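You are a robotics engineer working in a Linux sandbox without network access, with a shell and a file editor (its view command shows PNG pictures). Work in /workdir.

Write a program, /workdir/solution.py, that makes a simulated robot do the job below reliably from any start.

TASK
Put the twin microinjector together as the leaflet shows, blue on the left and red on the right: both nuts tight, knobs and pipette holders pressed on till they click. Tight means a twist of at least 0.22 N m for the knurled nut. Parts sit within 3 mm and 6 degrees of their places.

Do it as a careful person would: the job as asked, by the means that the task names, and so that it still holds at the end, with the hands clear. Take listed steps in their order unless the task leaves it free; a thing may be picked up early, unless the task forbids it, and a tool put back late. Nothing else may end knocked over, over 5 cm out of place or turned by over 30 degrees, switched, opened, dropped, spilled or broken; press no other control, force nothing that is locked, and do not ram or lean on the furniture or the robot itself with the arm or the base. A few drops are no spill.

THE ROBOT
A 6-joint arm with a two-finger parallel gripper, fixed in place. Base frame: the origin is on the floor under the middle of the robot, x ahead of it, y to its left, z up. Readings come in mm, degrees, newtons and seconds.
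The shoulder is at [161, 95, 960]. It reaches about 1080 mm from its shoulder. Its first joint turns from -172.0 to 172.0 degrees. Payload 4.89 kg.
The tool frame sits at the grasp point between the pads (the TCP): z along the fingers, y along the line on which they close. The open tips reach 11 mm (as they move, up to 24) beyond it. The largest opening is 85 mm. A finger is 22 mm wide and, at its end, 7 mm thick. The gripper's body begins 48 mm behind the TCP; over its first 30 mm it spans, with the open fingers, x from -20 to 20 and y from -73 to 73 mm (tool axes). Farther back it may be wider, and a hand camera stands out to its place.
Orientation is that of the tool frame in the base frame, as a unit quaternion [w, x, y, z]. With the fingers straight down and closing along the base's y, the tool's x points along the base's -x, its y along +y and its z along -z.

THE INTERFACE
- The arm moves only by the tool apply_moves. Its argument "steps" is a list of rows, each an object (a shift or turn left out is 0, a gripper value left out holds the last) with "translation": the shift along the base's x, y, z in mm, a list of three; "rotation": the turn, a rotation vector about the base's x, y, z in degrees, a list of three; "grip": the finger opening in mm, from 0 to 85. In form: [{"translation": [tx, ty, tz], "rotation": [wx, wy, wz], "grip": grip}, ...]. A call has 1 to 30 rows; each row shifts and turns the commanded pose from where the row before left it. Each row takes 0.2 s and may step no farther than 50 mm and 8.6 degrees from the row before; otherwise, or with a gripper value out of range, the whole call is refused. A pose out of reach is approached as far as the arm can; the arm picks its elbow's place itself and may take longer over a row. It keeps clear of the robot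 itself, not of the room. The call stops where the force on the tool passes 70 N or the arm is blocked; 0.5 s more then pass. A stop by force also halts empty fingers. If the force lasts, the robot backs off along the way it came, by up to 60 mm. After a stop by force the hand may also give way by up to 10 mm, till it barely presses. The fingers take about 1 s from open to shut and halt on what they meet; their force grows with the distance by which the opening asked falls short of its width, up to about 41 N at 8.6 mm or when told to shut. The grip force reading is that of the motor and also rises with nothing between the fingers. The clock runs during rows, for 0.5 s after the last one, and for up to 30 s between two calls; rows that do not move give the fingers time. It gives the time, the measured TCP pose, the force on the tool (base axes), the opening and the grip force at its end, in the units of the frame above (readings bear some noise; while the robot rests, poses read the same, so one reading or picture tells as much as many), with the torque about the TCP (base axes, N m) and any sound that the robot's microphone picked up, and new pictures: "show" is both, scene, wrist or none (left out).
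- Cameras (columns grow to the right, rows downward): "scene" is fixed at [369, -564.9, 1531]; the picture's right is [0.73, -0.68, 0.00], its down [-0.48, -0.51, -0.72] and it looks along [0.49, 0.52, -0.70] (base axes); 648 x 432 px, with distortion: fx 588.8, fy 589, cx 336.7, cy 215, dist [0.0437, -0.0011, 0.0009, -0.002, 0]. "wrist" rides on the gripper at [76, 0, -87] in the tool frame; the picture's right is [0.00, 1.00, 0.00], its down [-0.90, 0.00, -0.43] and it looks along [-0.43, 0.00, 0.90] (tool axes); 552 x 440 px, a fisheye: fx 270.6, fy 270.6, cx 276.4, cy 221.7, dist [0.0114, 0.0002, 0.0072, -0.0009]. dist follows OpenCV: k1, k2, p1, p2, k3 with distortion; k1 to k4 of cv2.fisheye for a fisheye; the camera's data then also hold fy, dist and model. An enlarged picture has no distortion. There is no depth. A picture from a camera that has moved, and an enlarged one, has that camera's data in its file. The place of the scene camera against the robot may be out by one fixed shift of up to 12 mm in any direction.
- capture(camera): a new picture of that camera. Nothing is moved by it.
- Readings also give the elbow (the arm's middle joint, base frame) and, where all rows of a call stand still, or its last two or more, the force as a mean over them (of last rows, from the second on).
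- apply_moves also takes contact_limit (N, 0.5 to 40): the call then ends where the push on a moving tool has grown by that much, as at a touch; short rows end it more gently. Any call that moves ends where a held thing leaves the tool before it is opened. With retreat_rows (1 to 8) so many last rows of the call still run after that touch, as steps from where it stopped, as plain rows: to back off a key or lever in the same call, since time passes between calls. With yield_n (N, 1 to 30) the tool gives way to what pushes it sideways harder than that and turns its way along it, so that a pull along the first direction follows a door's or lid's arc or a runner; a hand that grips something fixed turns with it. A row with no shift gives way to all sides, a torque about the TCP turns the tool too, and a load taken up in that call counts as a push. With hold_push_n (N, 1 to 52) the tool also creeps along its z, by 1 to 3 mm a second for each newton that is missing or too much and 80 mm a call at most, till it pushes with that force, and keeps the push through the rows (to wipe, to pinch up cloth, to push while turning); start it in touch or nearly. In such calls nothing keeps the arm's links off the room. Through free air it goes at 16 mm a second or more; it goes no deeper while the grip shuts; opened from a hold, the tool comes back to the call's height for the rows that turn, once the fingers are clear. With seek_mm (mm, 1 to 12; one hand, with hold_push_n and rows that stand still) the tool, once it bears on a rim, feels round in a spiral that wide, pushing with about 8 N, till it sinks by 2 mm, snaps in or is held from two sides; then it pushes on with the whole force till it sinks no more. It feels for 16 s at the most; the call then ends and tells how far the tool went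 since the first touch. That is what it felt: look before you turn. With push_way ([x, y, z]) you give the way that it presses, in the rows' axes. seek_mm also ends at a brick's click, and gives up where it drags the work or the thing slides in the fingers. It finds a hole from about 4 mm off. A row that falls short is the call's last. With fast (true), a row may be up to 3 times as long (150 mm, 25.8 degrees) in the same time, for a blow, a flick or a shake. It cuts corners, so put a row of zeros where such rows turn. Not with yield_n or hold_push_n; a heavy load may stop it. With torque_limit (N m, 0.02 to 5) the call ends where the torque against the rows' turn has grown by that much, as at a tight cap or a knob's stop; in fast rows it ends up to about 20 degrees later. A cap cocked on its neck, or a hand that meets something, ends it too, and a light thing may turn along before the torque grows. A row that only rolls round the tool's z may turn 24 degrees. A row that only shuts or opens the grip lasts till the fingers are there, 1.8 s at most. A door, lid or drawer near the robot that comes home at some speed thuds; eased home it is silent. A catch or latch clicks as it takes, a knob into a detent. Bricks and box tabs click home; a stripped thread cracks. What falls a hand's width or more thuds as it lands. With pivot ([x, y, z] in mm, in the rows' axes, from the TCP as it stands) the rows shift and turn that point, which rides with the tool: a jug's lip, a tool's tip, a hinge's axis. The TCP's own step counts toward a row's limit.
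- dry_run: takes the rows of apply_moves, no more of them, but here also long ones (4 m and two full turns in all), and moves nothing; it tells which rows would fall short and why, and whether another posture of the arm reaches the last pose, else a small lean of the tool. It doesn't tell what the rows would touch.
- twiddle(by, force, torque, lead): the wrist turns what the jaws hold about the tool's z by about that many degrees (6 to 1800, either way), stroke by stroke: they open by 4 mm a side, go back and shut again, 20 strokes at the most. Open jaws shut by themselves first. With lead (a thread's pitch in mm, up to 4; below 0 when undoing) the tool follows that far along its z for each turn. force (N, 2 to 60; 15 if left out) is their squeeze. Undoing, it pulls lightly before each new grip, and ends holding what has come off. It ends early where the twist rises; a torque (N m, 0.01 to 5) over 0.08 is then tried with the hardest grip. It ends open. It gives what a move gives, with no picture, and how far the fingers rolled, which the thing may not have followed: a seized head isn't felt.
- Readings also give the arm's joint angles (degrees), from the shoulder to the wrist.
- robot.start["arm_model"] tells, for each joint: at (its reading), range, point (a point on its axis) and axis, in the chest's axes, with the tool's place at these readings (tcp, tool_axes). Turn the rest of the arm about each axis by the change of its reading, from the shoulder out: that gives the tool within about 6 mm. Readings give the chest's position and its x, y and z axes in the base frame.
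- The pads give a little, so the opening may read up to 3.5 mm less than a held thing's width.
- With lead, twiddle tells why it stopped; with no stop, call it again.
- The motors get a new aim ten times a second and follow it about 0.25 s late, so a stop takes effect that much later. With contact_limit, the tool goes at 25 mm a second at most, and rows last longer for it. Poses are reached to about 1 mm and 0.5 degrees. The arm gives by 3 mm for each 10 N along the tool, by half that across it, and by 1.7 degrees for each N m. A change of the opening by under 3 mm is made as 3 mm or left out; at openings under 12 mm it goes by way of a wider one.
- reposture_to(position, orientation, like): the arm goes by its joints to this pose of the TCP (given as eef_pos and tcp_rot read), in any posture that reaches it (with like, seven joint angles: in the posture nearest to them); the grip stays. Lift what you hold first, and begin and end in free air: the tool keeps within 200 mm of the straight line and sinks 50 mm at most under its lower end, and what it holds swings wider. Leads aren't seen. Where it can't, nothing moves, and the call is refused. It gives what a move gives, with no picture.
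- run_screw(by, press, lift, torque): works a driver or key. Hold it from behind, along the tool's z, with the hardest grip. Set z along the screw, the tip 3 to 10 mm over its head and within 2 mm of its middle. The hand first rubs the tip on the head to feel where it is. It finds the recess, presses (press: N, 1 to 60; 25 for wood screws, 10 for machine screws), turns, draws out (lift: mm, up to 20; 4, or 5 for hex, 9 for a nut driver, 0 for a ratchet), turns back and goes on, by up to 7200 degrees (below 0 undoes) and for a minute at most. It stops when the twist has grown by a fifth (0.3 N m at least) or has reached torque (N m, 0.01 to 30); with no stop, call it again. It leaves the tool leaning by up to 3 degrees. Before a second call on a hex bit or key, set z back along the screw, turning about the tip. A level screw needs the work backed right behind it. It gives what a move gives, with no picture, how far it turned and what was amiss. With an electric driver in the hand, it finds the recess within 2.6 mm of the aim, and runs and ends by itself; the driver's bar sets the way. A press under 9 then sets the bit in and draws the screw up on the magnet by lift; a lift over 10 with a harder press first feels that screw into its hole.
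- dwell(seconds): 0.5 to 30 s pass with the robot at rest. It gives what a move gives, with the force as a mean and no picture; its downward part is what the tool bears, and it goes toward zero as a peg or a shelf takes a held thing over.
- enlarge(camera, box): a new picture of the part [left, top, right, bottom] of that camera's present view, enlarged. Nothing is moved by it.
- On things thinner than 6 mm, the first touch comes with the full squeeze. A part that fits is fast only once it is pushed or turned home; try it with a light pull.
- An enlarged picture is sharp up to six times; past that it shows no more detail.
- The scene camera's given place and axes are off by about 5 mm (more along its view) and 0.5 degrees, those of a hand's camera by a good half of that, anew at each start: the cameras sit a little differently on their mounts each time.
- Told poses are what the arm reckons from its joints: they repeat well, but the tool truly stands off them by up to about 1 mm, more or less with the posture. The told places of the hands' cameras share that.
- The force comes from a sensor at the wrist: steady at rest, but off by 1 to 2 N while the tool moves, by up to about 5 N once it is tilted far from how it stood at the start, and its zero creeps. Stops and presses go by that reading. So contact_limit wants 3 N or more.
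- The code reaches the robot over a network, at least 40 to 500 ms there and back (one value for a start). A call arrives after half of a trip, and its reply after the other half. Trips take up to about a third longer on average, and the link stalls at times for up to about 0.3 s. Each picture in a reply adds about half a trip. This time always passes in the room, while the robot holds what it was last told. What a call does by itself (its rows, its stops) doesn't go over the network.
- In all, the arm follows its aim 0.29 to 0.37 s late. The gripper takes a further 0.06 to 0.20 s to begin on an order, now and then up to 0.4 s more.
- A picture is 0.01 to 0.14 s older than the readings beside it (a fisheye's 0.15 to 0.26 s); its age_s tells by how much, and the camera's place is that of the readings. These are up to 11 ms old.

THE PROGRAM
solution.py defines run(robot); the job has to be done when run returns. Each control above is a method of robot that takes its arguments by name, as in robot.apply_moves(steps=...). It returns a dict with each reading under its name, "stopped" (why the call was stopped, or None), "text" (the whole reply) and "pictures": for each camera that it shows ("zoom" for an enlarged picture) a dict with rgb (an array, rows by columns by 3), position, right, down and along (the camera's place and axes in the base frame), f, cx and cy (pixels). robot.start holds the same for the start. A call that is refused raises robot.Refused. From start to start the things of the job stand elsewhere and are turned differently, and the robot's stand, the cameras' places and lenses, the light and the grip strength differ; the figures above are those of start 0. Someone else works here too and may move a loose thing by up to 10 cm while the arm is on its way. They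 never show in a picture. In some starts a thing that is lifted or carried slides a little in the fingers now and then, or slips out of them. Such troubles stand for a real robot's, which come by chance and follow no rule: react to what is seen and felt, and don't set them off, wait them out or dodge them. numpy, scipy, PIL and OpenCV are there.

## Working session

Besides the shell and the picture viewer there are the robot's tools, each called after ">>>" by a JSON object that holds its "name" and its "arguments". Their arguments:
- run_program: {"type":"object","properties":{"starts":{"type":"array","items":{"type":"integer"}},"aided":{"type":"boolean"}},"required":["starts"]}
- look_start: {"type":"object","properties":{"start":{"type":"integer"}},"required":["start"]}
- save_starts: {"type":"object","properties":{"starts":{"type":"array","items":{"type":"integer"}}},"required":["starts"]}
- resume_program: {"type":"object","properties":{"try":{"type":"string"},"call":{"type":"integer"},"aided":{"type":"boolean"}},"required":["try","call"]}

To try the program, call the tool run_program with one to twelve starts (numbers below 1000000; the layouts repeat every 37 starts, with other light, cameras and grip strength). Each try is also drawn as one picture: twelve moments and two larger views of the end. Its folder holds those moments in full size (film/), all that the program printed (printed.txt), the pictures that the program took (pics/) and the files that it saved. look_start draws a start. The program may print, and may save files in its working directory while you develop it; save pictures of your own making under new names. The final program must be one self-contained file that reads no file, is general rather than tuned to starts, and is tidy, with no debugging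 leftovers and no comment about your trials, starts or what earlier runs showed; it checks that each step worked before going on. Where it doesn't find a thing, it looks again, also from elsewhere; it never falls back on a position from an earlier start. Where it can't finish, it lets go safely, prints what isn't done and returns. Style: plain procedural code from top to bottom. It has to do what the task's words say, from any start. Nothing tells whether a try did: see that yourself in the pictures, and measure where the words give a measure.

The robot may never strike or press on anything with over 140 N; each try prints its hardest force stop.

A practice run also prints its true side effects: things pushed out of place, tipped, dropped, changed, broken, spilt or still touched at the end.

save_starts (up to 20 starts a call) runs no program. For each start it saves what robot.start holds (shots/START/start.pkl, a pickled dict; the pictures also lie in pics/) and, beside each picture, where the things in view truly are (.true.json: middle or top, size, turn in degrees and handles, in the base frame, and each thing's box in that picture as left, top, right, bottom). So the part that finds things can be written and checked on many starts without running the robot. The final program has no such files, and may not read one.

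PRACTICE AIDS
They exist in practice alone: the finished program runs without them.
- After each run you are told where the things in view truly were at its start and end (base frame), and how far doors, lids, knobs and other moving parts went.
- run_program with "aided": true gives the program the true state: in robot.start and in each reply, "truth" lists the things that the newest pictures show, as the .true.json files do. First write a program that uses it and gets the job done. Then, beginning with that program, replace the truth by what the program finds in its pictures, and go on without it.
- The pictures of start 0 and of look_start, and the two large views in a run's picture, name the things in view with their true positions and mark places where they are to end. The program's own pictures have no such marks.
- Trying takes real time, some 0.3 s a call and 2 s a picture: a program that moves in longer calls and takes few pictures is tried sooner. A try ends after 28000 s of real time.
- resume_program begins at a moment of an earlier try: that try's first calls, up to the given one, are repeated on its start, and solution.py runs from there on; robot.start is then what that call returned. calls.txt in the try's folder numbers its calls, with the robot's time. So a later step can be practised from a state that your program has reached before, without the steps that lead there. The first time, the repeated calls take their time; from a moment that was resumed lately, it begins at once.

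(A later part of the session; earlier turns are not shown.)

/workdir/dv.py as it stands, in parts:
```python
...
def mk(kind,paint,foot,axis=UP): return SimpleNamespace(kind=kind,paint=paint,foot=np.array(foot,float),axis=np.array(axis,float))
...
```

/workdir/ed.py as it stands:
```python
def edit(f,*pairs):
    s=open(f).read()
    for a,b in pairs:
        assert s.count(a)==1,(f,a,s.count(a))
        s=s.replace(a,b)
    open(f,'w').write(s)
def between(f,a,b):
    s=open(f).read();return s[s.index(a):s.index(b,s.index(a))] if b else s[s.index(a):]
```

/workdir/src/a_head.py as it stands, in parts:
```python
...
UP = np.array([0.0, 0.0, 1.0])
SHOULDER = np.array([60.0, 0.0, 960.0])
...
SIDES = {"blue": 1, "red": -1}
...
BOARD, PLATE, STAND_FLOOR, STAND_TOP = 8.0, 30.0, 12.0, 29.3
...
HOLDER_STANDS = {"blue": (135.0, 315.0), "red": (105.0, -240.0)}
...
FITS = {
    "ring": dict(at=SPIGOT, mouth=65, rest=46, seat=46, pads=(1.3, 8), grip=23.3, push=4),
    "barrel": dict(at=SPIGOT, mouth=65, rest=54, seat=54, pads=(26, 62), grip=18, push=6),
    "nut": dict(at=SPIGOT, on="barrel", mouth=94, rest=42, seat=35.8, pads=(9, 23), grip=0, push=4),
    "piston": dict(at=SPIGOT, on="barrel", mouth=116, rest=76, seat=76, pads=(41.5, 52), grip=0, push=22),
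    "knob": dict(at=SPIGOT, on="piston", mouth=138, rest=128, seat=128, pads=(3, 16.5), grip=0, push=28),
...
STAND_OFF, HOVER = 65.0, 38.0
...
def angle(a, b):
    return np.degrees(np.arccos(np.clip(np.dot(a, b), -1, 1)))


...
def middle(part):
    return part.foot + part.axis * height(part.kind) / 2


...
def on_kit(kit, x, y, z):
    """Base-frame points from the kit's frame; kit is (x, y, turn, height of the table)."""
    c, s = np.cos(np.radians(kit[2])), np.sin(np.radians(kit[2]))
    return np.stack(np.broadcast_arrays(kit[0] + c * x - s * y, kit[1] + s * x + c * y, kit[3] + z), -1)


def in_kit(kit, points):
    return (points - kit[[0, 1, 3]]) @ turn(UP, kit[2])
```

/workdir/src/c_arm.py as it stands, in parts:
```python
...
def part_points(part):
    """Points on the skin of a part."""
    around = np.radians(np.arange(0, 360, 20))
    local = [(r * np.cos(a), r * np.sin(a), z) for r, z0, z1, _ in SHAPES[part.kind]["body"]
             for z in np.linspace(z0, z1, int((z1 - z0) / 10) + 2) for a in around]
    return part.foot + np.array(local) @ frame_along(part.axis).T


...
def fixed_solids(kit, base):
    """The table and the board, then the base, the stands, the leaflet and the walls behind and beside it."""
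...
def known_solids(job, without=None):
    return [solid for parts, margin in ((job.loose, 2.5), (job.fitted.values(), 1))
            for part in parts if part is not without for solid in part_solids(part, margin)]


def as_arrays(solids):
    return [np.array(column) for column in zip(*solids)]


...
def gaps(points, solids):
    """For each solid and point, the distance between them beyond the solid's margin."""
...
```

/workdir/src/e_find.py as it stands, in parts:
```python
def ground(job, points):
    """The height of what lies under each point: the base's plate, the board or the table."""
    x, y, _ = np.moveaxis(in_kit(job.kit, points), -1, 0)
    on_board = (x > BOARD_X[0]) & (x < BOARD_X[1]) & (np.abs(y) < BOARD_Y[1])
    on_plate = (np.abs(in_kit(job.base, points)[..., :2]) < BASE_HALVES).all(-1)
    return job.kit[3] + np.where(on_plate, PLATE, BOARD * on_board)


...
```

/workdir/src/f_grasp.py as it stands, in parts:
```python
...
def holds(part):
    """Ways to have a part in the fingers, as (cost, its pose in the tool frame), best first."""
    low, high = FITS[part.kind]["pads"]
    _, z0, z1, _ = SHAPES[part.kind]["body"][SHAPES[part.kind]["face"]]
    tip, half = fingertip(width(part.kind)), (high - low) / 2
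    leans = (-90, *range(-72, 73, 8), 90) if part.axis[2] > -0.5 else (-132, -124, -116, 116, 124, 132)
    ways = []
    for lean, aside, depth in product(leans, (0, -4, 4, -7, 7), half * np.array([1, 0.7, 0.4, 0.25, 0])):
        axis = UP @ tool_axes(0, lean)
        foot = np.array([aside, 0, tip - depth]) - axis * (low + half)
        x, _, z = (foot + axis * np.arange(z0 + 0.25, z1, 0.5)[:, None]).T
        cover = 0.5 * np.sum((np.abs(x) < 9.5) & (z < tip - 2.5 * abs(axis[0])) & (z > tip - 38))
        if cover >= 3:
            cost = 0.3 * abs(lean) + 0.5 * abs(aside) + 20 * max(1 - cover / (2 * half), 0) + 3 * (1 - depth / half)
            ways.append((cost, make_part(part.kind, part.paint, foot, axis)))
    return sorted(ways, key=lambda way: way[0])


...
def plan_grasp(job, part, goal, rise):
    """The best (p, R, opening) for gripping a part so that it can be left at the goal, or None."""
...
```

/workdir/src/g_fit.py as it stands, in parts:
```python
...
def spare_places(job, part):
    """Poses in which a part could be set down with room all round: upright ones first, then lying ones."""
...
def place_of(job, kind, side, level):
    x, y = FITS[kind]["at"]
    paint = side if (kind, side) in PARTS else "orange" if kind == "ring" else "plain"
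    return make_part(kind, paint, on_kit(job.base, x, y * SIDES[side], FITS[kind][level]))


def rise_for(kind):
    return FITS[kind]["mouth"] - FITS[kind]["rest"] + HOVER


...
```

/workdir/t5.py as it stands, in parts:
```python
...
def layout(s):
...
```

>>> {"name": "run_program", "arguments": {"starts": [12,17,18,44,47,57], "aided": true}}

```text
start 12: the program ran to its end; ended at 1091 s after 422 calls; force stops 0; side effects: none; picture: runs/027_start12/film.png
truly, at the start (base frame, mm): seal ring middle [644.0, 150.0, 747.0], turned 18.0 degrees; injector barrel middle [880.0, 102.0, 774.0], turned 44.0 degrees; blue piston middle [805.0, 17.0, 774.0], turned -103.0 degrees; seal ring middle [707.0, -239.0, 747.0], turned 147.0 degrees; injector barrel middle [751.0, -321.0, 774.0], turned 12.0 degrees; red piston middle [886.0, -326.0, 774.0], turned 6.0 degrees; knurled nut middle [698.0, 214.0, 756.0], turned -52.0 degrees; blue knob middle [781.0, 173.0, 752.0], turned -154.0 degrees; blue pipette holder middle [835.0, 235.0, 793.0], turned -90.0 degrees; knurled nut middle [819.0, -223.0, 756.0], turned -161.0 degrees; red knob middle [810.0, -407.0, 752.0], turned 158.0 degrees; red pipette holder middle [805.0, -320.0, 793.0], turned -90.0 degrees; injector base middle [700.0, -80.0, 771.0], turned -90.0 degrees; injector kit board middle [775.0, -80.0, 761.0], turned -90.0 degrees
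truly, at the end (base frame, mm): injector barrel middle [716.0, -33.0, 820.0], turned 28.0 degrees; blue piston middle [717.0, -33.0, 842.0], turned -103.0 degrees; injector barrel middle [716.0, -129.0, 820.0], turned 42.0 degrees; red piston middle [716.0, -129.0, 842.0], turned 21.0 degrees; knurled nut middle [716.0, -32.0, 784.0], turned -81.0 degrees; blue knob middle [717.0, -33.0, 872.0], turned -169.0 degrees; blue pipette holder middle [666.0, -4.0, 813.0], turned -105.0 degrees; knurled nut middle [716.0, -128.0, 784.0], turned -167.0 degrees; red knob middle [716.0, -129.0, 872.0], turned -172.0 degrees; red pipette holder middle [666.0, -156.0, 813.0], turned -61.0 degrees; injector base middle [700.0, -80.0, 771.0], turned -90.0 degrees; injector kit board middle [775.0, -80.0, 761.0], turned -90.0 degrees
The injector is assembled.

start 17: the program ran to its end; ended at 1352 s after 717 calls; force stops 0; side effects: none; picture: runs/027_start17/film.png
truly, at the start (base frame, mm): seal ring middle [944.0, 141.0, 747.0], turned -88.0 degrees; injector barrel middle [816.0, 319.0, 774.0], turned 111.0 degrees; blue piston middle [947.0, -186.0, 774.0], turned -124.0 degrees; seal ring middle [1019.0, -251.0, 747.0], turned -101.0 degrees; injector barrel middle [986.0, 1.0, 774.0], turned -62.0 degrees; red piston middle [686.0, -294.0, 745.0], turned 103.0 degrees; knurled nut middle [736.0, 298.0, 756.0], turned 28.0 degrees; blue knob middle [869.0, 261.0, 752.0], turned 106.0 degrees; blue pipette holder middle [935.0, 285.0, 793.0], turned -90.0 degrees; knurled nut middle [867.0, -175.0, 756.0], turned -73.0 degrees; red knob middle [818.0, -296.0, 752.0], turned -118.0 degrees; red pipette holder middle [905.0, -270.0, 793.0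], turned -90.0 degrees
truly, at the end (base frame, mm): seal ring middle [816.0, 18.0, 785.0], turned -105.0 degrees; injector barrel middle [816.0, 319.0, 774.0], turned 111.0 degrees; blue piston middle [947.0, -186.0, 774.0], turned -124.0 degrees; seal ring middle [1019.0, -251.0, 747.0], turned -101.0 degrees; injector barrel middle [986.0, 1.0, 774.0], turned -62.0 degrees; red piston middle [686.0, -294.0, 745.0], turned 103.0 degrees; knurled nut middle [736.0, 298.0, 756.0], turned 28.0 degrees; blue knob middle [869.0, 261.0, 752.0], turned 106.0 degrees; blue pipette holder middle [935.0, 285.0, 793.0], turned -90.0 degrees; knurled nut middle [867.0, -175.0, 756.0], turned -73.0 degrees; red knob middle [818.0, -296.0, 752.0], turned -118.0 degrees; red pipette holder middle [905.0, -270.0, 793.0], turned -90.0 degrees; injector base middle [800.0, -30.0, 771.0], turned -90.0 degrees; injector kit board middle [875.0, -30.0, 761.0], turned -90.0 degrees
red ring: the ring cannot be gripped where it is
red ring: the ring cannot be gripped where it is
red ring: the ring cannot be gripped where it is
red ring: the ring cannot be gripped where it is
red ring: the ring cannot be gripped where it is
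red ring: the ring cannot be gripped where it is
red ring: the ring cannot be gripped where it is
red ring: the ring cannot be gripped where it is
red ring: the ring cannot be gripped where it is
red ring: the ring cannot be gripped where it is
red ring: the ring cannot be gripped where it is
red ring: the ring cannot be gripped where it is
Giving up: the red ring cannot be fitted
Not done: red ring, blue barrel, red barrel, blue nut, red nut, blue piston, red piston, blue knob, red knob, blue holder, red holder

start 18: the program ran to its end; ended at 964 s after 443 calls; force stops 0; side effects: none; picture: runs/027_start18/film.png
truly, at the start (base frame, mm): seal ring middle [739.0, 214.0, 747.0], turned -59.0 degrees; injector barrel middle [878.0, 373.0, 774.0], turned 159.0 degrees; blue piston middle [908.0, 89.0, 774.0], turned -42.0 degrees; seal ring middle [889.0, -154.0, 747.0], turned 65.0 degrees; injector barrel middle [888.0, -82.0, 774.0], turned 178.0 degrees; red piston middle [683.0, -207.0, 774.0], turned -147.0 degrees; knurled nut middle [742.0, 435.0, 756.0], turned -166.0 degrees; blue knob middle [770.0, 281.0, 752.0], turned -14.0 degrees; blue pipette holder middle [835.0, 385.0, 793.0], turned -90.0 degrees; knurled nut middle [777.0, -73.0, 756.0], turned -118.0 degrees; red knob middle [795.0, -233.0, 752.0], turned 21.0 degrees; red pipette holder middle [805.0, -170.0, 793.0], turned -90.0 degrees; injector base middle [700.0, 70.0, 771.0], turned -90.0 degrees; injector kit board middle [775.0, 70.0, 761.0], turned -90.0 degrees
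truly, at the end (base frame, mm): injector barrel middle [717.0, 118.0, 820.0], turned 127.0 degrees; blue piston middle [717.0, 118.0, 842.0], turned -42.0 degrees; injector barrel middle [716.0, 22.0, 820.0], turned 178.0 degrees; red piston middle [716.0, 22.0, 842.0], turned -131.0 degrees; knurled nut middle [716.0, 118.0, 784.0], turned 157.0 degrees; blue knob middle [717.0, 118.0, 872.0], turned 16.0 degrees; blue pipette holder middle [666.0, 146.0, 813.0], turned -120.0 degrees; knurled nut middle [716.0, 22.0, 784.0], turned -122.0 degrees; red knob middle [716.0, 22.0, 872.0], turned 73.0 degrees; red pipette holder middle [666.0, -6.0, 814.0], turned -75.0 degrees; injector base middle [700.0, 70.0, 771.0], turned -90.0 degrees; injector kit board middle [775.0, 70.0, 761.0], turned -90.0 degrees
blue nut: the nut does not find its way in
The injector is assembled.

start 44: the program ran to its end; ended at 1007 s after 425 calls; force stops 0; side effects: none; picture: runs/027_start44/film.png
truly, at the start (base frame, mm): seal ring middle [869.0, 22.0, 747.0], turned 92.0 degrees; injector barrel middle [776.0, 252.0, 774.0], turned -23.0 degrees; blue piston middle [963.0, 272.0, 774.0], turned -136.0 degrees; seal ring middle [933.0, -37.0, 747.0], turned -148.0 degrees; injector barrel middle [859.0, 96.0, 774.0], turned -46.0 degrees; red piston middle [935.0, -180.0, 774.0], turned 55.0 degrees; knurled nut middle [760.0, 359.0, 754.0], turned -114.0 degrees; blue knob middle [843.0, 198.0, 752.0], turned 77.0 degrees; blue pipette holder middle [885.0, 285.0, 793.0], turned -90.0 degrees; knurled nut middle [806.0, -166.0, 756.0], turned -174.0 degrees; red knob middle [815.0, -420.0, 749.0], turned -24.0 degrees; red pipette holder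 middle [855.0, -270.0, 793.0], turned -90.0 degrees
truly, at the end (base frame, mm): injector barrel middle [767.0, 18.0, 820.0], turned -36.0 degrees; blue piston middle [766.0, 18.0, 842.0], turned -150.0 degrees; injector barrel middle [766.0, -78.0, 820.0], turned -31.0 degrees; red piston middle [766.0, -78.0, 842.0], turned 70.0 degrees; knurled nut middle [766.0, 18.0, 784.0], turned -148.0 degrees; blue knob middle [766.0, 18.0, 872.0], turned 46.0 degrees; blue pipette holder middle [716.0, 46.0, 813.0], turned -105.0 degrees; knurled nut middle [766.0, -78.0, 784.0], turned -152.0 degrees; red knob middle [766.0, -78.0, 872.0], turned 9.0 degrees; red pipette holder middle [716.0, -106.0, 814.0], turned -75.0 degrees; injector base middle [750.0, -30.0, 771.0], turned -90.0 degrees; injector kit board middle [825.0, -30.0, 761.0], turned -90.0 degrees
The injector is assembled.

start 47: the program ran to its end; ended at 1099 s after 463 calls; force stops 0; side effects: none; picture: runs/027_start47/film.png
truly, at the start (base frame, mm): seal ring middle [713.0, 358.0, 744.0], turned -180.0 degrees; injector barrel middle [667.0, 178.0, 774.0], turned 81.0 degrees; blue piston middle [867.0, -23.0, 774.0], turned 15.0 degrees; seal ring middle [639.0, -229.0, 747.0], turned 101.0 degrees; injector barrel middle [880.0, -381.0, 774.0], turned -66.0 degrees; red piston middle [700.0, -263.0, 774.0], turned -117.0 degrees; knurled nut middle [652.0, 316.0, 756.0], turned 136.0 degrees; blue knob middle [841.0, 223.0, 752.0], turned -170.0 degrees; blue pipette holder middle [835.0, 285.0, 793.0], turned -90.0 degrees; knurled nut middle [817.0, -217.0, 756.0], turned -40.0 degrees; red knob middle [848.0, -317.0, 752.0], turned 6.0 degrees; red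 pipette holder middle [805.0, -270.0, 793.0], turned -90.0 degrees; injector base middle [700.0, -30.0, 771.0], turned -90.0 degrees
truly, at the end (base frame, mm): injector barrel middle [716.0, 18.0, 820.0], turned 66.0 degrees; blue piston middle [716.0, 18.0, 842.0], turned 15.0 degrees; injector barrel middle [716.0, -78.0, 820.0], turned -35.0 degrees; red piston middle [715.0, -79.0, 842.0], turned -85.0 degrees; knurled nut middle [716.0, 18.0, 784.0], turned 98.0 degrees; blue knob middle [716.0, 18.0, 872.0], turned 145.0 degrees; blue pipette holder middle [666.0, 46.0, 813.0], turned -105.0 degrees; knurled nut middle [716.0, -78.0, 784.0], turned 9.0 degrees; red knob middle [715.0, -79.0, 872.0], turned 21.0 degrees; red pipette holder middle [666.0, -106.0, 813.0], turned -75.0 degrees; injector base middle [700.0, -30.0, 771.0], turned -90.0 degrees; injector kit board middle [775.0, -30.0, 761.0], turned -90.0 degrees
The injector is assembled.

start 57: the program ran to its end; ended at 1044 s after 441 calls; force stops 0; side effects: none; picture: runs/027_start57/film.png
truly, at the start (base frame, mm): seal ring middle [659.0, -65.0, 743.0], turned 162.0 degrees; injector barrel middle [943.0, 66.0, 774.0], turned 160.0 degrees; blue piston middle [903.0, -128.0, 774.0], turned 110.0 degrees; seal ring middle [866.0, -474.0, 739.0], turned -76.0 degrees; injector barrel middle [894.0, -12.0, 774.0], turned 168.0 degrees; red piston middle [888.0, -73.0, 774.0], turned -101.0 degrees; knurled nut middle [768.0, 175.0, 756.0], turned 51.0 degrees; blue knob middle [899.0, 133.0, 752.0], turned 26.0 degrees; blue pipette holder middle [885.0, 235.0, 793.0], turned -90.0 degrees; knurled nut middle [855.0, -188.0, 756.0], turned -77.0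 degrees; red knob middle [853.0, -398.0, 752.0], turned -30.0 degrees; red pipette holder middle [855.0, -320.0, 793.0], turned -90.0 degrees
truly, at the end (base frame, mm): injector barrel middle [766.0, -32.0, 820.0], turned 164.0 degrees; blue piston middle [765.0, -32.0, 842.0], turned 125.0 degrees; injector barrel middle [767.0, -128.0, 820.0], turned 168.0 degrees; red piston middle [766.0, -128.0, 842.0], turned -101.0 degrees; knurled nut middle [766.0, -32.0, 784.0], turned 28.0 degrees; blue knob middle [765.0, -32.0, 872.0], turned 12.0 degrees; blue pipette holder middle [716.0, -4.0, 813.0], turned -105.0 degrees; knurled nut middle [766.0, -128.0, 784.0], turned -66.0 degrees; red knob middle [766.0, -128.0, 872.0], turned 0.0 degrees; red pipette holder middle [716.0, -156.0, 813.0], turned -75.0 degrees; injector base middle [750.0, -80.0, 771.0], turned -90.0 degrees; injector kit board middle [825.0, -80.0, 761.0], turned -90.0 degrees
The injector is assembled.
```

```bash
cd /workdir && head -60 runs/027_start17/log.txt | cut -c1-170 | grep -v "  push"; echo; grep -n -A22 "==== nut blue" runs/027_start18/log.txt | cut -c1-170 | head -60; cat dv.py
```

```text
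[15 p8] cal [799.92 -30.41  -0.1  735.09] [-1.35 -3.06  3.42  0.06 -0.05 -0.01]
[63 p32]   cand ring orange 0.49 [ 218.94 -220.46   12.  ] 0
[63 p32]   cand ring orange 0.45 [143.71 171.41  12.  ] 0
[63 p32]   cand ring orange 0.18 [ 232.57 -227.41    1.33] 68
[63 p32]   cand knob blue 0.54 [ 68.67 291.27  17.  ] 0
[63 p32]   cand knob blue 0.05 [-42.21  29.85  23.5 ] 16
[63 p32]   cand knob red 0.54 [  18.08 -265.55   17.  ] 0
[63 p32]   cand knob red 0.16 [-36.72 -29.83  26.48] 46
[63 p32]   cand piston blue 0.33 [ 147.18 -155.57   39.  ] 0
[63 p32]   cand piston blue 0.05 [ 58.4  298.31  50.97] 24
[63 p32]   cand piston red 0.06 [-134.89 -268.87   20.96] 24
[63 p32]   cand piston red 0.05 [ 104.66 -240.46   35.65] 12
[63 p32]   cand holder blue 0.42 [134.81 315.29  58.  ] 0
[63 p32]   cand holder blue 0.05 [ 64.61 309.54  53.24] 10
[63 p32]   cand holder red 0.39 [ 105.39 -239.75   58.  ] 0
[63 p32]   cand holder red 0.09 [-123.06 -261.71   48.6 ] 17
[63 p32]   cand nut plain 0.5 [-64.3  327.94  21.5 ] 0
[63 p32]   cand nut plain 0.41 [  67.17 -144.76   21.5 ] 0
[63 p32]   cand nut plain 0.14 [191.56  24.36  17.15] 26
[63 p32]   cand barrel plain 0.28 [ 15.68 348.89  39.  ] 0
[63 p32]   cand barrel plain 0.24 [185.97  31.42  39.  ] 0
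[69 p35]     close 0.35 [186.81  31.29  39.  ] 0 true [986.0, 1.0, 774.0] 0
[69 p35]   cand barrel plain 0.12 [  67.36 -144.22   32.2 ] 15
[69 p35]   cand piston red 0.37 [-113.63 -263.47    9.24] 83
[75 p38]     close 0.5 [-113.23 -263.68    9.33] 83 true [686.0, -294.0, 745.0] 83
[75 p38]   cand piston red 0.37 [-113.63 -263.47    9.24] 83
[75 p38]   cand piston red 0.37 [-113.64 -263.47    9.24] 83
[75 p38]   cand piston red 0.15 [-142.54 -262.88   12.84] 99
[75 p38]   cand piston red 0.09 [-42.42 -42.69  34.73] 99
[75 p38] ==== ring blue
[75 p38] plan ring 3.67 (0, 0, -15, 41)
[78 p39] pre ring 0.72 [ 0.19 -0.01  0.  ] [944.12 140.73 747.09] true [944.0, 141.0, 747.0] 0
[81 p39] grip 24.8 5.3 [-0.28 -0.89  0.87] [ 0.28 -0.13 -0.22] [ 0.17  0.   25.21]
[84 p40] held ring 0.54 [0.6 0.2 0.4] 0.4 [815.62  17.84 842.7 ] true [816.0, 18.0, 842.0] 0
[85 p41] base 0.74 [0.42 0.05 0.03 0.  ]
[88 p41] aim 1 None [ 0.18 -0.21 -0.49] 1.11
[89 p41] touch [-0.02 -0.01 -0.49] bottom -19.0 [ 0.22  0.05 -0.43] [0.11, 0.01, 0.02]
[90 p41] STOP apply_moves stopped in row 3: it sank and bears again, or is held from two sides; the commanded pose is now the measured one 
[90 p41] SEEK [ 0.17 -0.01 -6.48] [-1.62  0.02  7.44] stopped in row 3: it sank and bears again, or is held from two sides; the commanded pose is now the measured one d f
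[91 p41] pushed [-0.03 -0.01 14.52] [ 0.37 -0.1  -0.07] False True
[97 p43] inspect ring blue 0.6 [-1.01  0.1  13.53] 13.01 true [817.0, 18.0, 798.0] 13
[109 p43] pressed [ -0.01  -0.11 -14.01] 13.53 False True
[114 p45] inspect ring blue 0.49 [-0.72 -0.46  0.39] 0.27 true [816.0, 18.0, 785.0] 0
[114 p45] ==== ring red
[114 p45] plan ring inf None
[114 p45] plan ring inf None
[114 p45] plan ring inf None
[114 p45] plan ring inf None
[114 p45] plan ring inf None
[114 p45] plan ring inf None
[114 p45] TROUBLE the ring cannot be gripped where it is
[164 p69]   cand ring orange 0.49 [ 218.94 -220.33   12.  ] 0
[164 p69]   cand ring orange 0.44 [15.92 47.9  49.28] 1
[164 p69]   cand ring orange 0.44 [15.92 47.9  49.27] 1
[164 p69]   cand knob blue 0.55 [ 68.59 291.17  17.  ] 0

70:[162 p56] ==== nut blue
71-[162 p56] plan nut 0.06 (0, 0, -7, 56)
72-[165 p57] pre nut 0.6 [ 0.27 -0.45  0.  ] [742.1  434.65 756.31] true [742.0, 435.0, 756.0] 0
73-[168 p57] grip 41.2 45.0 [0.28 0.07 1.21] [ 0.1   0.45 -0.32] [ 0.45 -0.   31.19]
74-[171 p58] held nut 0.61 [-0.1 -0.   0. ] 0.2 [716.72 118.05 880.36] true [717.0, 118.0, 880.0] 1
75-[172 p59] base 0.76 [ 0.34 -0.23 -0.11  0.  ]
76-[173 p60] play barrel 0.35 [0.09 0.08 0.  ] [ 0.27  0.18 -0.3 ]
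77-[180 p60] aim 5 None [ 0.29 -0.31  0.25] 0.69
78-[181 p60] touch [ 0.59 -0.41 -0.05] bottom -52.0 [-0.38 -0.18  1.04] [0.01, 0.04, 0.01]
79-[182 p60] SEEK [ 2.34 -2.05  0.15] [-0.44 -0.75  8.57] None : [[1.0, 0.0, 0.0002], [0.0, 1.0, 0.0], [-0.0002, 0.0, 1.0]]
80-[183 p60] TROUBLE the nut does not find its way in
81:[183 p60] ==== nut blue
82-[185 p61] held nut 0.6 [ 0.1 -0.2  0. ] 0.1 [715.67 117.82 879.91] true [716.0, 118.0, 880.0] 0
83-[186 p62] base 0.76 [-0.22  0.07  0.1   0.  ]
84-[187 p63] play barrel 0.34 [0.36 0.09 0.  ] [ 0.27  0.18 -0.3 ]
85-[194 p63] aim 5 None [ 0.1  -0.12  0.2 ] 0.59
86-[196 p63] touch [ -0.1    0.08 -52.1 ] bottom -52.0 [-1.95 -0.08  0.94] [0.02, 0.08, 0.02]
87-[197 p63]   push 6.9 [-0.73 -0.35  2.45] False
88-[198 p63]   push 6.9 [-1.79 -0.32  6.91] False
89-[199 p63] pushed [ 0.26  0.16 -0.1 ] [-0.11 -0.37  0.88] False True
90-[206 p63] twiddle [ 0.71  0.18 -2.32] 540.0 None None
91-[207 p63] twiddle [ 0.31 -0.02 -4.42] 540.0 None None
92-[208 p63] STOP twiddle the twist at the wrist rose to the torque asked for 
93-[208 p63] twiddle [ 0.61  0.08 -4.32] 1.0 None the twist at the wrist rose to the torque asked for
94-[213 p65] inspect nut blue 0.48 [ 0.63  0.14 -0.07] 0.18 true [716.0, 118.0, 784.0] 0
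95-[213 p65] ==== nut red
96-[213 p65] plan nut 0.13 (0, 0, -16, 56)
97-[216 p66] pre nut 0.6 [0.19 0.16 0.  ] [776.91 -72.88 756.31] true [777.0, -73.0, 756.0] 0
98-[219 p66] grip 42.4 45.0 [ 0.75 -0.68  1.24] [0.39 0.08 0.38] [ 0.32 -0.   31.89]
99-[222 p67] held nut 0.6 [-0.4 -0.  -0. ] 0.3 [715.68  20.93 880.22] true [716.0, 21.0, 880.0] 0
100-[223 p68] base 0.76 [ 0.22  0.02 -0.01  0.  ]
101-[224 p69] play barrel 0.33 [-0.01 -0.05  0.  ] [ 0.1  -0.22 -0.01]
102-[228 p69] aim 2 None [ 0.25 -0.09 -0.39] 0.4
103-[230 p69] touch [  0.05   0.51 -51.69] bottom -52.0 [-2.13  1.11  3.09] [0.01, 0.16, 0.01]
import pickle,sys,time,glob
for f in sorted(glob.glob('/workdir/src/[a-y]_*.py')): exec(compile(open(f).read(),f,'exec'))
np.set_printoptions(precision=2,suppress=True,linewidth=170)
def mk(kind,paint,foot,axis=UP): return SimpleNamespace(kind=kind,paint=paint,foot=np.array(foot,float),axis=np.array(axis,float))
def load(run):
    D=pickle.load(open(f'/workdir/runs/{run}/dev.pkl','rb'))
    for p in D['pics']: p['rgb']=cv2.imdecode(p['rgb'],1)
    g=white_balance(D['pics'][0]['rgb'])
    for p in D['pics']: p['rgb']=np.uint8(np.minimum(p['rgb']*g,255))
    return D
def draw(view,parts,k=1):
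    im=cv2.resize(view.rgb,None,fx=k,fy=k,interpolation=cv2.INTER_CUBIC).copy()
    for p in parts:
        px,t,w=outline(view,p.kind,p.foot[None],p.axis[None]);role=outline_model(p.kind,False)[0]
        for q,tt,ww,ro in zip(px[0],t[0],w[0],role):
            if ww>.3 and ro!='paint' and np.abs(q).max()<3000:
                d=unit(tt)*2.5;q=(q+.5)*k-.5
                cv2.line(im,tuple(((q-d)*16).astype(int)),tuple(((q+d)*16).astype(int)),(0,255,0),1,cv2.LINE_AA,4)
    return im
def sheet(ims,nc,out='/workdir/pics/m.png',k=1):
    h=max(i.shape[0] for i in ims);w=max(i.shape[1] for i in ims)
    W=np.zeros((h*((len(ims)+nc-1)//nc),w*nc,3),np.uint8)
    for j,i in enumerate(ims): W[(j//nc)*h:(j//nc)*h+i.shape[0],(j%nc)*w:(j%nc)*w+i.shape[1]]=i
    if k!=1: W=cv2.resize(W,None,fx=k,fy=k,interpolation=cv2.INTER_AREA)
    cv2.imwrite(out,W[...,::-1])
def log(*a):
    if VERBOSE: print(*a)
VERBOSE=True
def fake(D): return SimpleNamespace(kit=D['kit'],base=D['kit'],mount=D['mount'],loose=[],fitted={},mapped=False,held=None,gap=85)
KIND={'seal ring':'ring','injector barrel':'barrel','knurled nut':'nut','piston':'piston','knob':'knob','pipette holder':'holder'}
def kind_of(name):
    for k,v in KIND.items():
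        if name.endswith(k): return v,('orange' if v=='ring' else name.split()[0] if name.split()[0] in SIDES else 'plain')
def nearest_truth(part,truth):
    T=[t for t in truth if kind_of(t['name'])==(part.kind,part.paint)]
    return min(T,key=lambda t:np.linalg.norm(middle(part)-t['centre'])) if T else None
```

```bash
cd /workdir && grep -l plan_grasp t*.py x*.py; cat $(grep -l plan_grasp t*.py | head -3); diff src_v2/f_grasp.py src/f_grasp.py | head -80; ls shots
```

```text
t5.py
from dv import *
import json
# offline grasp planning on the true layouts
def layout(s):
    T={}
    for f in glob.glob(f'shots/{s}/pics/*.true.json'):
        for t in json.load(open(f))['things']: T[(t['name'],tuple(t['centre']))]=t
    T=list(T.values());H={t['name'].split()[0]:np.array(t['centre'][:2]) for t in T if 'holder' in t['name']}
    yaw=-45. if s in(9,14) else 0.
    c=list(H)[0];kit=np.r_[H[c]-turn(UP,yaw)[:2,:2]@HOLDER_STANDS[c],yaw,735]
    parts=[]
    for t in T:
        k=kind_of(t['name'])
        if not k: continue
        ax=UP;c=np.array(t['centre'],float)
        if t['tilt']>2:
            u,v,_=in_kit(kit,c);d=min([(u+80,180),(230-u,0),(380-v,90),(v+380,-90)])[1]
            if t['tilt']>60: print('   lying',t)
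            ax=turn(UP,yaw+d)@turn([0,1,0],t['tilt'])@UP
        parts.append(mk(*k,c-ax*height(k[0])/2,ax))
        if t['tilt']<=2 and k[0]=='nut': parts[-1].foot[2]=round(parts[-1].foot[2]+.4)
    return kit,parts
if __name__=='__main__':
  for s in map(int,sys.argv[1:]):
    kit,parts=layout(s);job=SimpleNamespace(kit=kit,base=kit,loose=parts,fitted={},mapped=True,held=None,gap=85)
    out=[];t0=time.time()
    import dv
    def log(*a): out.append('%s:%.0f%s'%(a[1][:2],a[2],str(a[3]).replace(' ','') if a[2]>4 else ''))
    dv.log=log
    for kind,side in product(FITS,SIDES):
        goal,fit=place_of(job,kind,side,'rest'),FITS[kind]
        P=sorted([p for p in job.loose if (p.kind,p.paint)==(kind,goal.paint)],key=lambda part: -SIDES[side] * in_kit(job.kit, part.foot)[1])
        if P:
            plan_grasp(job,P[0],goal,fit['mouth']-fit['rest']+HOVER);job.loose=[p for p in job.loose if p is not P[0]]
        job.fitted[kind,side]=place_of(job,kind,side,'seat')
    print(s,'%.0fs'%(time.time()-t0),*out)
16c16
<     for lean, aside, depth in product(leans, (0, -4, 4, -7, 7), (half, 0.7 * half, 0.4 * half, 0)):
---
>     for lean, aside, depth in product(leans, (0, -4, 4, -7, 7), half * np.array([1, 0.7, 0.4, 0.25, 0])):
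20c20
<         cover = 0.5 * np.sum((np.abs(x) < 9.5) & (z < tip) & (z > tip - 38))
---
>         cover = 0.5 * np.sum((np.abs(x) < 9.5) & (z < tip - 2.5 * abs(axis[0])) & (z > tip - 38))
89c89,91
<     return job.held is not None and abs(job.reply["finger_gap"] - width(job.held.kind) + 0.7) < 3.7 and job.reply["grip_force"] > 1.5
---
>     """Whether the opening and the grip force bear out that the part is in the fingers."""
>     return (job.held is not None and abs(job.reply["finger_gap"] - width(job.held.kind) + 0.7) < 3.7
>             and job.reply["grip_force"] > 1.5)
112a115
>     stop = holding(job) and shift(job, UP * 30, step=8)
117,119c120,122
<         raise Lost(f"the fingers did not close on the {part.kind} as they should")
<     if shift(job, UP * 30, step=8) or not holding(job):
<         raise Trouble(f"the {part.kind} did not come up with the fingers")
---
>         raise Lost(f"the {part.kind} did not come up with the fingers")
>     if stop:
>         raise Trouble(f"the lift was cut short: {stop}")
123c126
<     """See how the part sits in the fingers; it is taken to have slid, shifted or tipped only where that clearly shows."""
---
>     """See how the part sits in the fingers; it counts as slid, shifted or tipped only where that clearly shows."""
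0
1
10
11
12
13
14
15
16
17
18
19
2
20
21
22
23
3
37
38
39
4
40
41
42
43
44
45
46
47
48
49
5
50
51
52
53
54
55
56
6
7
8
9
```

```bash
cd /workdir && cat > t21.py <<'E'
from t5 import *
import dv
dv.VERBOSE=False
R=[]
for s in range(24):
    kit,parts=layout(s)
    for p in parts: R.append((np.hypot(*(middle(p)-SHOULDER)[:2]),s,p.kind,in_kit(kit,middle(p)).round(),kit[:3].round()))
for r in sorted(R,key=lambda r:-r[0])[:14]: print(r)
print(sorted({tuple(r[4]) for r in R}))
U=np.array([r[3] for r in R]);print(U.min(0),U.max(0))
E
python t21.py | grep -v lying; cat > t22.py <<'E'
from dv import *
import dv
out=[]
def log(*a): out.append('%.0f%s'%(a[2],str(a[3]).replace(' ','')))
dv.log=log
for kind in sys.argv[1:]:
  for r in (940,970,990,1010,1030,1050,1070):
    kit=np.array([830,-30,0,735.]);job=SimpleNamespace(kit=kit,base=kit,loose=[],fitted={},mapped=True,held=None,gap=85)
    kit[:2]=(800,-30)
    x=min(r+60,1015);y=-np.sqrt(r*r-(x-60)**2) if r>975 else 0
    if r<=975: x,y=60+np.sqrt(r*r-140**2),-140
    goal=place_of(job,kind,'red','rest')
    p=mk(kind,goal.paint,(x,y,743 if y>-410 else 735));job.loose=[p];t0=time.time();out.clear()
    plan_grasp(job,p,goal,rise_for(kind));print(kind,r,p.foot,out,'%.1fs'%(time.time()-t0))
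E
python t22.py ring knob
```

```text
(np.float64(991.3031826842886), 17, 'ring', array([ 219., -221.,   12.]), array([800., -30.,   0.]))
(np.float64(987.18032800497), 11, 'ring', array([224., 353.,  12.]), array([750.,  20.,   0.]))
(np.float64(980.9367971485217), 14, 'barrel', array([217., 251.,  39.]), array([ 615., -445.,  -45.]))
(np.float64(969.8515350299756), 1, 'piston', array([ 204., -296.,   39.]), array([750., -80.,   0.]))
(np.float64(968.6635122683211), 16, 'knob', array([ 107., -390.,   14.]), array([800., -80.,   0.]))
(np.float64(966.0771190748698), 9, 'barrel', array([156., 356.,  39.]), array([ 615., -445.,  -45.]))
(np.float64(957.9989561580952), 0, 'knob', array([ 159., -301.,   17.]), array([800., -30.,   0.]))
(np.float64(955.259650566274), 9, 'knob', array([211., 185.,  17.]), array([ 615., -445.,  -45.]))
(np.float64(948.0891308310628), 16, 'barrel', array([208.,  93.,  39.]), array([800., -80.,   0.]))
(np.float64(946.3049191460435), 6, 'knob', array([ 157., -342.,   17.]), array([750., -80.,   0.]))
(np.float64(943.0763489771123), 7, 'piston', array([213., 302.,  39.]), array([750., -30.,   0.]))
(np.float64(939.3923567924107), 0, 'barrel', array([197.,  97.,  39.]), array([800., -30.,   0.]))
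(np.float64(937.8704601382858), 0, 'piston', array([136., 365.,  39.]), array([800., -30.,   0.]))
(np.float64(936.9364973145192), 22, 'holder', array([135., 315.,  58.]), array([800.,  20.,   0.]))
[(np.float64(600.0), np.float64(70.0), np.float64(0.0)), (np.float64(615.0), np.float64(-445.0), np.float64(-45.0)), (np.float64(650.0), np.float64(-80.0), np.float64(0.0)), (np.float64(700.0), np.float64(-80.0), np.float64(0.0)), (np.float64(700.0), np.float64(-30.0), np.float64(0.0)), (np.float64(700.0), np.float64(70.0), np.float64(0.0)), (np.float64(750.0), np.float64(-80.0), np.float64(0.0)), (np.float64(750.0), np.float64(-30.0), np.float64(0.0)), (np.float64(750.0), np.float64(20.0), np.float64(0.0)), (np.float64(800.0), np.float64(-80.0), np.float64(0.0)), (np.float64(800.0), np.float64(-30.0), np.float64(0.0)), (np.float64(800.0), np.float64(20.0), np.float64(0.0))]
[-114. -429.    4.] [229. 394.  58.]
ring 940 [ 989.52 -140.    743.  ] ['12(8,8,-17,41)'] 0.2s
ring 970 [1019.84 -140.    743.  ] ['21(16,16,-17,41)'] 0.5s
ring 990 [1015.   -260.91  743.  ] ['infNone'] 0.8s
ring 1010 [1015.   -328.75  743.  ] ['infNone'] 0.7s
ring 1030 [1015.   -385.84  743.  ] ['infNone'] 0.5s
ring 1050 [1015.   -436.43  735.  ] ['infNone'] 0.5s
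ring 1070 [1015.   -482.57  735.  ] ['infNone'] 0.4s
knob 940 [ 989.52 -140.    743.  ] ['4(8,8,-17,55)'] 0.0s
knob 970 [1019.84 -140.    743.  ] ['10(16,16,-17,55)'] 0.1s
knob 990 [1015.   -260.91  743.  ] ['12(24,24,-24,55)'] 0.2s
knob 1010 [1015.   -328.75  743.  ] ['17(32,32,-11,55)'] 0.3s
knob 1030 [1015.   -385.84  743.  ] ['19(40,40,-13,55)'] 0.4s
knob 1050 [1015.   -436.43  735.  ] ['infNone'] 1.0s
knob 1070 [1015.   -482.57  735.  ] ['infNone'] 0.7s
```

```bash
cd /workdir && grep -A12 "==== ring blue" runs/019_start11/log.txt | cut -c1-150; python - <<'E'
from ed import *
edit('src/f_grasp.py',
('''product(leans, (0, -4, 4, -7, 7), half * np.array([1, 0.7, 0.4, 0.25, 0])):''','''product(leans, (0, -4, 4, -7, 7, -8.5, 8.5), np.linspace(half, 0, 9)):'''),
('if cover >= 3:','if cover >= 2.5:'))
E
cat >> t22.py <<'E'
E
sed -i 's/^    plan_grasp(job,p,goal,rise_for(kind));print(kind,r,p.foot,out,/    g=plan_grasp(job,p,goal,rise_for(kind));print(kind,r,p.foot,out,g and ((p.foot-g[0])@g[1]).round(1),g and round((g[0]+hand_points(int(width(kind)))@g[1].T)[:,2].min()-p.foot[2],1),/' t22.py; python t22.py ring knob nut
```

```text
[75 p38] ==== ring blue
[75 p38] plan ring 20.99 (24, 24, -32, 41)
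[78 p39] pre ring 0.69 [0.23 0.21 0.  ] [974.49 373.05 746.98] true [974.0, 373.0, 747.0] 0
[81 p39] grip 25.2 5.0 [-1.58  1.41  0.49] [-0.26  0.19  0.3 ] [ 8.96 -0.   27.33]
[84 p40] held ring 0.55 [-0.4  0.1 -0.3] -0.0 [767.41  68.38 842.86] true [767.0, 68.0, 843.0] 1
[85 p41] base 0.72 [-0.04  0.02  0.04  0.  ]
[93 p41] aim 6 None [-0.36  0.21  0.08] 0.67
[95 p41] touch [  0.04   0.05 -18.52] bottom -19.0 [ 0.   -0.1   1.42] [-0.22, -0.12, -0.07]
[96 p41]   push 7.48 [-0.06 -0.02  2.35] False
[97 p41]   push 7.28 [-1.    0.09  5.98] False
[99 p41] pushed [-0.06  0.01  0.28] [0.28 0.01 0.56] False True
[105 p43] inspect ring blue 0.49 [-0.44  0.3  -0.01] 0.65 true [766.0, 68.0, 785.0] 0
[105 p43] ==== ring red
ring 940 [ 989.52 -140.    743.  ] ['12(8,8,-17,41)'] [ 0.6  0.  26.6] 1.0 0.3s
ring 970 [1019.84 -140.    743.  ] ['19(16,16,-17,41)'] [ 5.3  0.  26.9] 1.1 1.0s
ring 990 [1015.   -260.91  743.  ] ['19(24,24,-24,41)'] [10.4  0.  25.4] 1.0 0.7s
ring 1010 [1015.   -328.75  743.  ] ['23(32,32,-11,41)'] [11.  -0.  25.6] 1.2 1.0s
ring 1030 [1015.   -385.84  743.  ] ['27(40,40,-13,41)'] [11.5 -0.  25.2] 1.1 1.2s
ring 1050 [1015.   -436.43  735.  ] ['infNone'] None None 1.5s
ring 1070 [1015.   -482.57  735.  ] ['infNone'] None None 1.2s
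knob 940 [ 989.52 -140.    743.  ] ['4(8,8,-17,55)'] [ 1.4  0.  25.5] 1.5 0.1s
knob 970 [1019.84 -140.    743.  ] ['8(16,16,-17,55)'] [ 2.7  0.  26.1] 1.0 0.1s
knob 990 [1015.   -260.91  743.  ] ['12(24,24,-24,55)'] [11.   0.  24.8] 1.9 0.3s
knob 1010 [1015.   -328.75  743.  ] ['15(32,32,-11,55)'] [ 9.2  0.  25. ] 1.0 0.5s
knob 1030 [1015.   -385.84  743.  ] ['19(40,40,-13,55)'] [10.3  0.  25. ] 1.3 0.7s
knob 1050 [1015.   -436.43  735.  ] ['34(48,48,-2,49)'] [15.7  0.  25.7] 5.6 2.2s
knob 1070 [1015.   -482.57  735.  ] ['infNone'] None None 2.0s
nut 940 [ 989.52 -140.    743.  ] ['3(8,8,-17,56)'] [ 2.2  0.  31.4] 7.5 0.1s
nut 970 [1019.84 -140.    743.  ] ['5(16,16,-17,56)'] [ 4.4  0.  30.9] 6.2 0.1s
nut 990 [1015.   -260.91  743.  ] ['7(24,24,-8,56)'] [ 6.5  0.  30.1] 5.1 0.2s
nut 1010 [1015.   -328.75  743.  ] ['10(32,32,-11,56)'] [ 8.5 -0.  29.1] 4.2 0.3s
nut 1030 [1015.   -385.84  743.  ] ['10(32,32,-14,56)'] [ 8.5 -0.  29.1] 4.2 0.3s
nut 1050 [1015.   -436.43  735.  ] ['20(48,48,-2,56)'] [15.9  0.  28. ] 7.3 1.0s
nut 1070 [1015.   -482.57  735.  ] ['infNone'] None None 2.0s
```

```bash
cd /workdir && python - <<'E'
from ed import *
edit('src/f_grasp.py',('0.5 * abs(aside) +','0.08 * aside ** 2 +'))
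E
python t22.py ring knob piston barrel | cut -c1-120; cat > ex12.py <<'E'


# ---- practice harness: force strongly leaning grips on the blue side
_holds, _fetch = holds, fetch
FORCE = dict(on=False)
def holds(part):
    ways = _holds(part)
    if FORCE["on"] and part.kind != "holder" and part.axis[2] > 0.99:
        ways = [w for w in ways if angle(w[1].axis, -UP) > 31]
    return ways
def fetch(job, kind, side):
    FORCE["on"] = side == "blue"
    try:
        return _fetch(job, kind, side)
    finally:
        FORCE["on"] = False
E
(python t5.py $(seq 0 11) > /tmp/a.txt & python t5.py $(seq 12 23) > /tmp/b.txt; wait); cat /tmp/a.txt /tmp/b.txt | grep -v lying | cut -c1-210
```

```text
ring 940 [ 989.52 -140.    743.  ] ['11(8,8,-17,41)'] [ 4.6  0.  26.2] 1.2 0.3s
ring 970 [1019.84 -140.    743.  ] ['19(16,16,-17,41)'] [ 5.3  0.  26.9] 1.1 0.8s
ring 990 [1015.   -260.91  743.  ] ['20(24,24,-24,41)'] [10.4  0.  25.4] 1.0 0.9s
ring 1010 [1015.   -328.75  743.  ] ['24(32,32,-11,41)'] [11.  -0.  25.6] 1.2 1.1s
ring 1030 [1015.   -385.84  743.  ] ['28(40,40,-13,41)'] [11.5 -0.  25.2] 1.1 1.3s
ring 1050 [1015.   -436.43  735.  ] ['infNone'] None None 1.5s
ring 1070 [1015.   -482.57  735.  ] ['infNone'] None None 1.2s
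knob 940 [ 989.52 -140.    743.  ] ['4(8,8,-17,55)'] [ 1.4  0.  25.5] 1.5 0.1s
knob 970 [1019.84 -140.    743.  ] ['8(16,16,-17,55)'] [ 2.7  0.  26.1] 1.0 0.2s
knob 990 [1015.   -260.91  743.  ] ['12(24,24,-24,55)'] [ 8.   0.  25.6] 1.4 0.3s
knob 1010 [1015.   -328.75  743.  ] ['14(32,32,-11,55)'] [ 9.2  0.  25. ] 1.0 0.4s
knob 1030 [1015.   -385.84  743.  ] ['18(40,40,-13,55)'] [10.3  0.  25. ] 1.3 0.7s
knob 1050 [1015.   -436.43  735.  ] ['36(48,48,-2,49)'] [15.7  0.  25.7] 5.6 2.2s
knob 1070 [1015.   -482.57  735.  ] ['infNone'] None None 2.0s
piston 940 [ 989.52 -140.    743.  ] ['5(8,8,-17,36)'] [ 2.5  0.  65.5] 39.5 0.1s
piston 970 [1019.84 -140.    743.  ] ['6(16,16,-17,36)'] [12.9  0.  64.1] 38.7 0.1s
piston 990 [1015.   -260.91  743.  ] ['8(24,24,-8,36)'] [19.   0.  61.9] 37.5 0.2s
piston 1010 [1015.   -328.75  743.  ] ['9(24,24,-12,36)'] [15.   0.  61.9] 35.9 0.2s
piston 1030 [1015.   -385.84  743.  ] ['11(32,32,-14,36)'] [24.8  0.  58.8] 36.5 0.2s
piston 1050 [1015.   -436.43  735.  ] ['13(40,40,-16,36)'] [30.1  0.  55. ] 35.7 0.4s
piston 1070 [1015.   -482.57  735.  ] ['17(56,56,-14,36)'] [38.8 -0.  45.3] 22.1 0.6s
barrel 940 [ 989.52 -140.    743.  ] ['3(8,8,-2,37)'] [ 6.1 -0.  50. ] 24.6 0.1s
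barrel 970 [1019.84 -140.    743.  ] ['5(16,16,-17,37)'] [12.1  0.  48.7] 23.7 0.1s
barrel 990 [1015.   -260.91  743.  ] ['7(24,24,-8,37)'] [17.9  0.  46.6] 23.1 0.2s
barrel 1010 [1015.   -328.75  743.  ] ['10(32,32,-11,37)'] [23.3 -0.  43.7] 22.9 0.2s
barrel 1030 [1015.   -385.84  743.  ] ['16(40,40,-13,37)'] [28.3  0.  40.1] 23.1 0.4s
barrel 1050 [1015.   -436.43  735.  ] ['20(48,48,-14,37)'] [32.7 -0.  35.8] 23.8 0.7s
barrel 1070 [1015.   -482.57  735.  ] ['26(56,56,-3,37)'] [36.5  0.  40. ] 17.2 1.0s
0 4s ri:4 ri:4 ba:0 ba:3 nu:0 nu:0 pi:9(16,16,29,36) pi:0 kn:4 kn:8(16,16,-14,55) ho:4(8,8,-5,27) ho:1
1 3s ri:4 ri:4 ba:0 ba:0 nu:0 nu:0 pi:3 pi:8(16,16,-16,36) kn:1 kn:4 ho:1 ho:1
2 2s ri:4 ri:4 ba:1 ba:0 nu:0 nu:1 pi:0 pi:0 kn:1 kn:1 ho:1 ho:1
3 2s ri:5(0,32,-61,41) ri:4 ba:0 ba:0 nu:0 nu:0 pi:3 pi:0 kn:1 kn:4 ho:1 ho:1
4 2s ri:4 ri:4 ba:0 ba:0 nu:0 nu:0 pi:3 pi:0 kn:1 kn:1 ho:1 ho:1
5 3s ri:6(0,0,-65,41) ri:4(0,0,-44,41) ba:0 ba:0 nu:0 nu:0 pi:0 pi:3 kn:1 kn:2 ho:1 ho:1
6 2s ri:4 ri:4 ba:0 ba:0 nu:0 nu:0 pi:0 pi:0 kn:1 kn:6(8,8,-5,55) ho:1 ho:1
7 2s ri:4(0,0,22,41) ri:4 ba:0 ba:0 nu:0 nu:0 pi:6(8,8,-7,36) pi:0 kn:1 kn:4 ho:1 ho:1
8 2s ri:4 ri:4 ba:3 ba:0 nu:0 nu:0 pi:4(8,8,-45,36) pi:0 kn:2 kn:1 ho:1 ho:1
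9 2s ri:4 ri:5(0,0,59,41) ba:6(16,16,-27,37) ba:0 nu:0 nu:1 pi:0 pi:0 kn:8(16,16,8,55) kn:1 ho:4(8,8,-14,27) ho:1
10 2s ri:5(0,23,-63,41) ri:4 ba:0 ba:1 nu:0 nu:1 pi:0 pi:0 kn:1 kn:1 ho:1 ho:1
11 7s ri:20(24,24,-31,41) ri:4(0,36,-35,41) ba:0 ba:33(72,21,43,37) nu:0 nu:0 pi:0 pi:0 kn:2 kn:1 ho:1 ho:1
12 2s ri:4 ri:4 ba:0 ba:0 nu:0 nu:0 pi:0 pi:0 kn:1 kn:1 ho:1 ho:1
13 2s ri:4 ri:5(0,0,-67,41) ba:0 ba:0 nu:1 nu:0 pi:0 pi:0 kn:1 kn:2 ho:1 ho:1
14 2s ri:4 ri:4 ba:7(24,24,-3,37) ba:3 nu:3 nu:0 pi:0 pi:0 kn:1 kn:2 ho:4(8,8,-14,27) ho:1
15 3s ri:4 ri:11(8,8,-22,41) ba:0 ba:0 nu:0 nu:1 pi:0 pi:0 kn:1 kn:1 ho:1 ho:1
16 2s ri:4 ri:4 ba:0 ba:5(16,16,-8,37) nu:0 nu:0 pi:0 pi:0 kn:1 kn:11(24,17,9,55) ho:2 ho:2
17 14s ri:4 ri:27(24,24,157,41) ba:0 ba:3 nu:0 nu:0 pi:3 pi:18(24,59,145,36) kn:1 kn:1 ho:4(8,8,-5,27) ho:1
18 2s ri:4 ri:4(0,0,25,41) ba:0 ba:0 nu:0 nu:0 pi:0 pi:0 kn:2 kn:1 ho:1 ho:1
19 2s ri:4 ri:4 ba:0 ba:3 nu:0 nu:0 pi:3 pi:0 kn:1 kn:1 ho:1 ho:1
20 5s ri:4 ri:18(16,16,54,41) ba:0 ba:0 nu:0 nu:0 pi:0 pi:0 kn:1 kn:1 ho:1 ho:1
21 3s ri:4(0,0,31,41) ri:11(8,8,-9,41) ba:3 ba:1 nu:0 nu:1 pi:0 pi:0 kn:1 kn:1 ho:1 ho:1
22 2s ri:4 ri:4(0,0,18,41) ba:0 ba:1 nu:0 nu:0 pi:0 pi:0 kn:4(8,8,-22,55) kn:1 ho:4(8,8,-2,27) ho:1
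23 2s ri:4 ri:5(0,26,47,41) ba:0 ba:0 nu:0 nu:0 pi:0 pi:0 kn:1 kn:2 ho:1 ho:1
```

```bash
cd /workdir && cat > t23.py <<'E'
from t5 import *
import dv,io,contextlib
dv.VERBOSE=False
with contextlib.redirect_stdout(io.StringIO()): L=[layout(s) for s in range(24)]
rng=np.random.default_rng(int(sys.argv[1]));n=0;fails=0
while n<int(sys.argv[2]):
    a,b=rng.integers(24,size=2);kit=L[b][0]
    P=[p for p in L[a][1] if p.kind!='holder'];spots=[in_kit(L[a][0],middle(p)) for p in P]
    spots=[s for s in spots]
    parts=[]
    for p,k in zip(P,rng.permutation(len(P))):
        x,y,_=spots[k]+np.r_[rng.normal(0,8,2),0]
        job=SimpleNamespace(kit=kit,base=kit);q=on_kit(kit,x,y,0);q[2]=ground(job,q);parts.append(mk(p.kind,p.paint,q))
    parts+=[mk('holder',c,on_kit(kit,*HOLDER_STANDS[c],STAND_FLOOR)) for c in SIDES]
    if max(np.hypot(*(p.foot-SHOULDER)[:2]) for p in parts)>1005: continue
    if max(np.hypot(*(p.foot-SHOULDER)[:2]) for p in parts[:-2])<940: continue
    job=SimpleNamespace(kit=kit,base=kit,loose=parts,fitted={},mapped=True,held=None,gap=85)
    if any(gaps(part_points(p),as_arrays(fixed_solids(kit,kit)[1:]+known_solids(job,p))).min()<-1.2 for p in parts[:-2]): continue
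    n+=1
    for kind,side in product(FITS,SIDES):
        goal=place_of(job,kind,side,'rest')
        Q=sorted([p for p in job.loose if (p.kind,p.paint)==(kind,goal.paint)],key=lambda part: -SIDES[side] * in_kit(job.kit, part.foot)[1])
        ok=next((p for p in Q if plan_grasp(job,p,goal,rise_for(kind))),None)
        if ok is None:
            p=Q[0];fails+=1
            aside=any(plan_grasp(job,p,pl,HOVER) for pl in spare_places(job,p)[:1])
            fre=[(o.kind,int(np.linalg.norm(middle(o)-middle(p)))) for o in job.loose if 0<np.linalg.norm(middle(o)-middle(p))<220 and plan_grasp(SimpleNamespace(**{**vars(job),'loose':[x for x in job.loose if x is not o]}),p,goal,rise_for(kind))]
            print(n,kind,side,in_kit(kit,p.foot).round(),int(np.hypot(*(p.foot-SHOULDER)[:2])),'aside',aside,'freed by',fre,flush=True);ok=p
        job.loose=[p for p in job.loose if p is not ok]
        job.fitted[kind,side]=place_of(job,kind,side,'seat')
print(n,fails)
E
(timeout 550 python t23.py 1 60 > /tmp/a.txt & timeout 550 python t23.py 2 60 > /tmp/b.txt; wait); cat /tmp/a.txt /tmp/b.txt
```

```text
60 0
60 0
```

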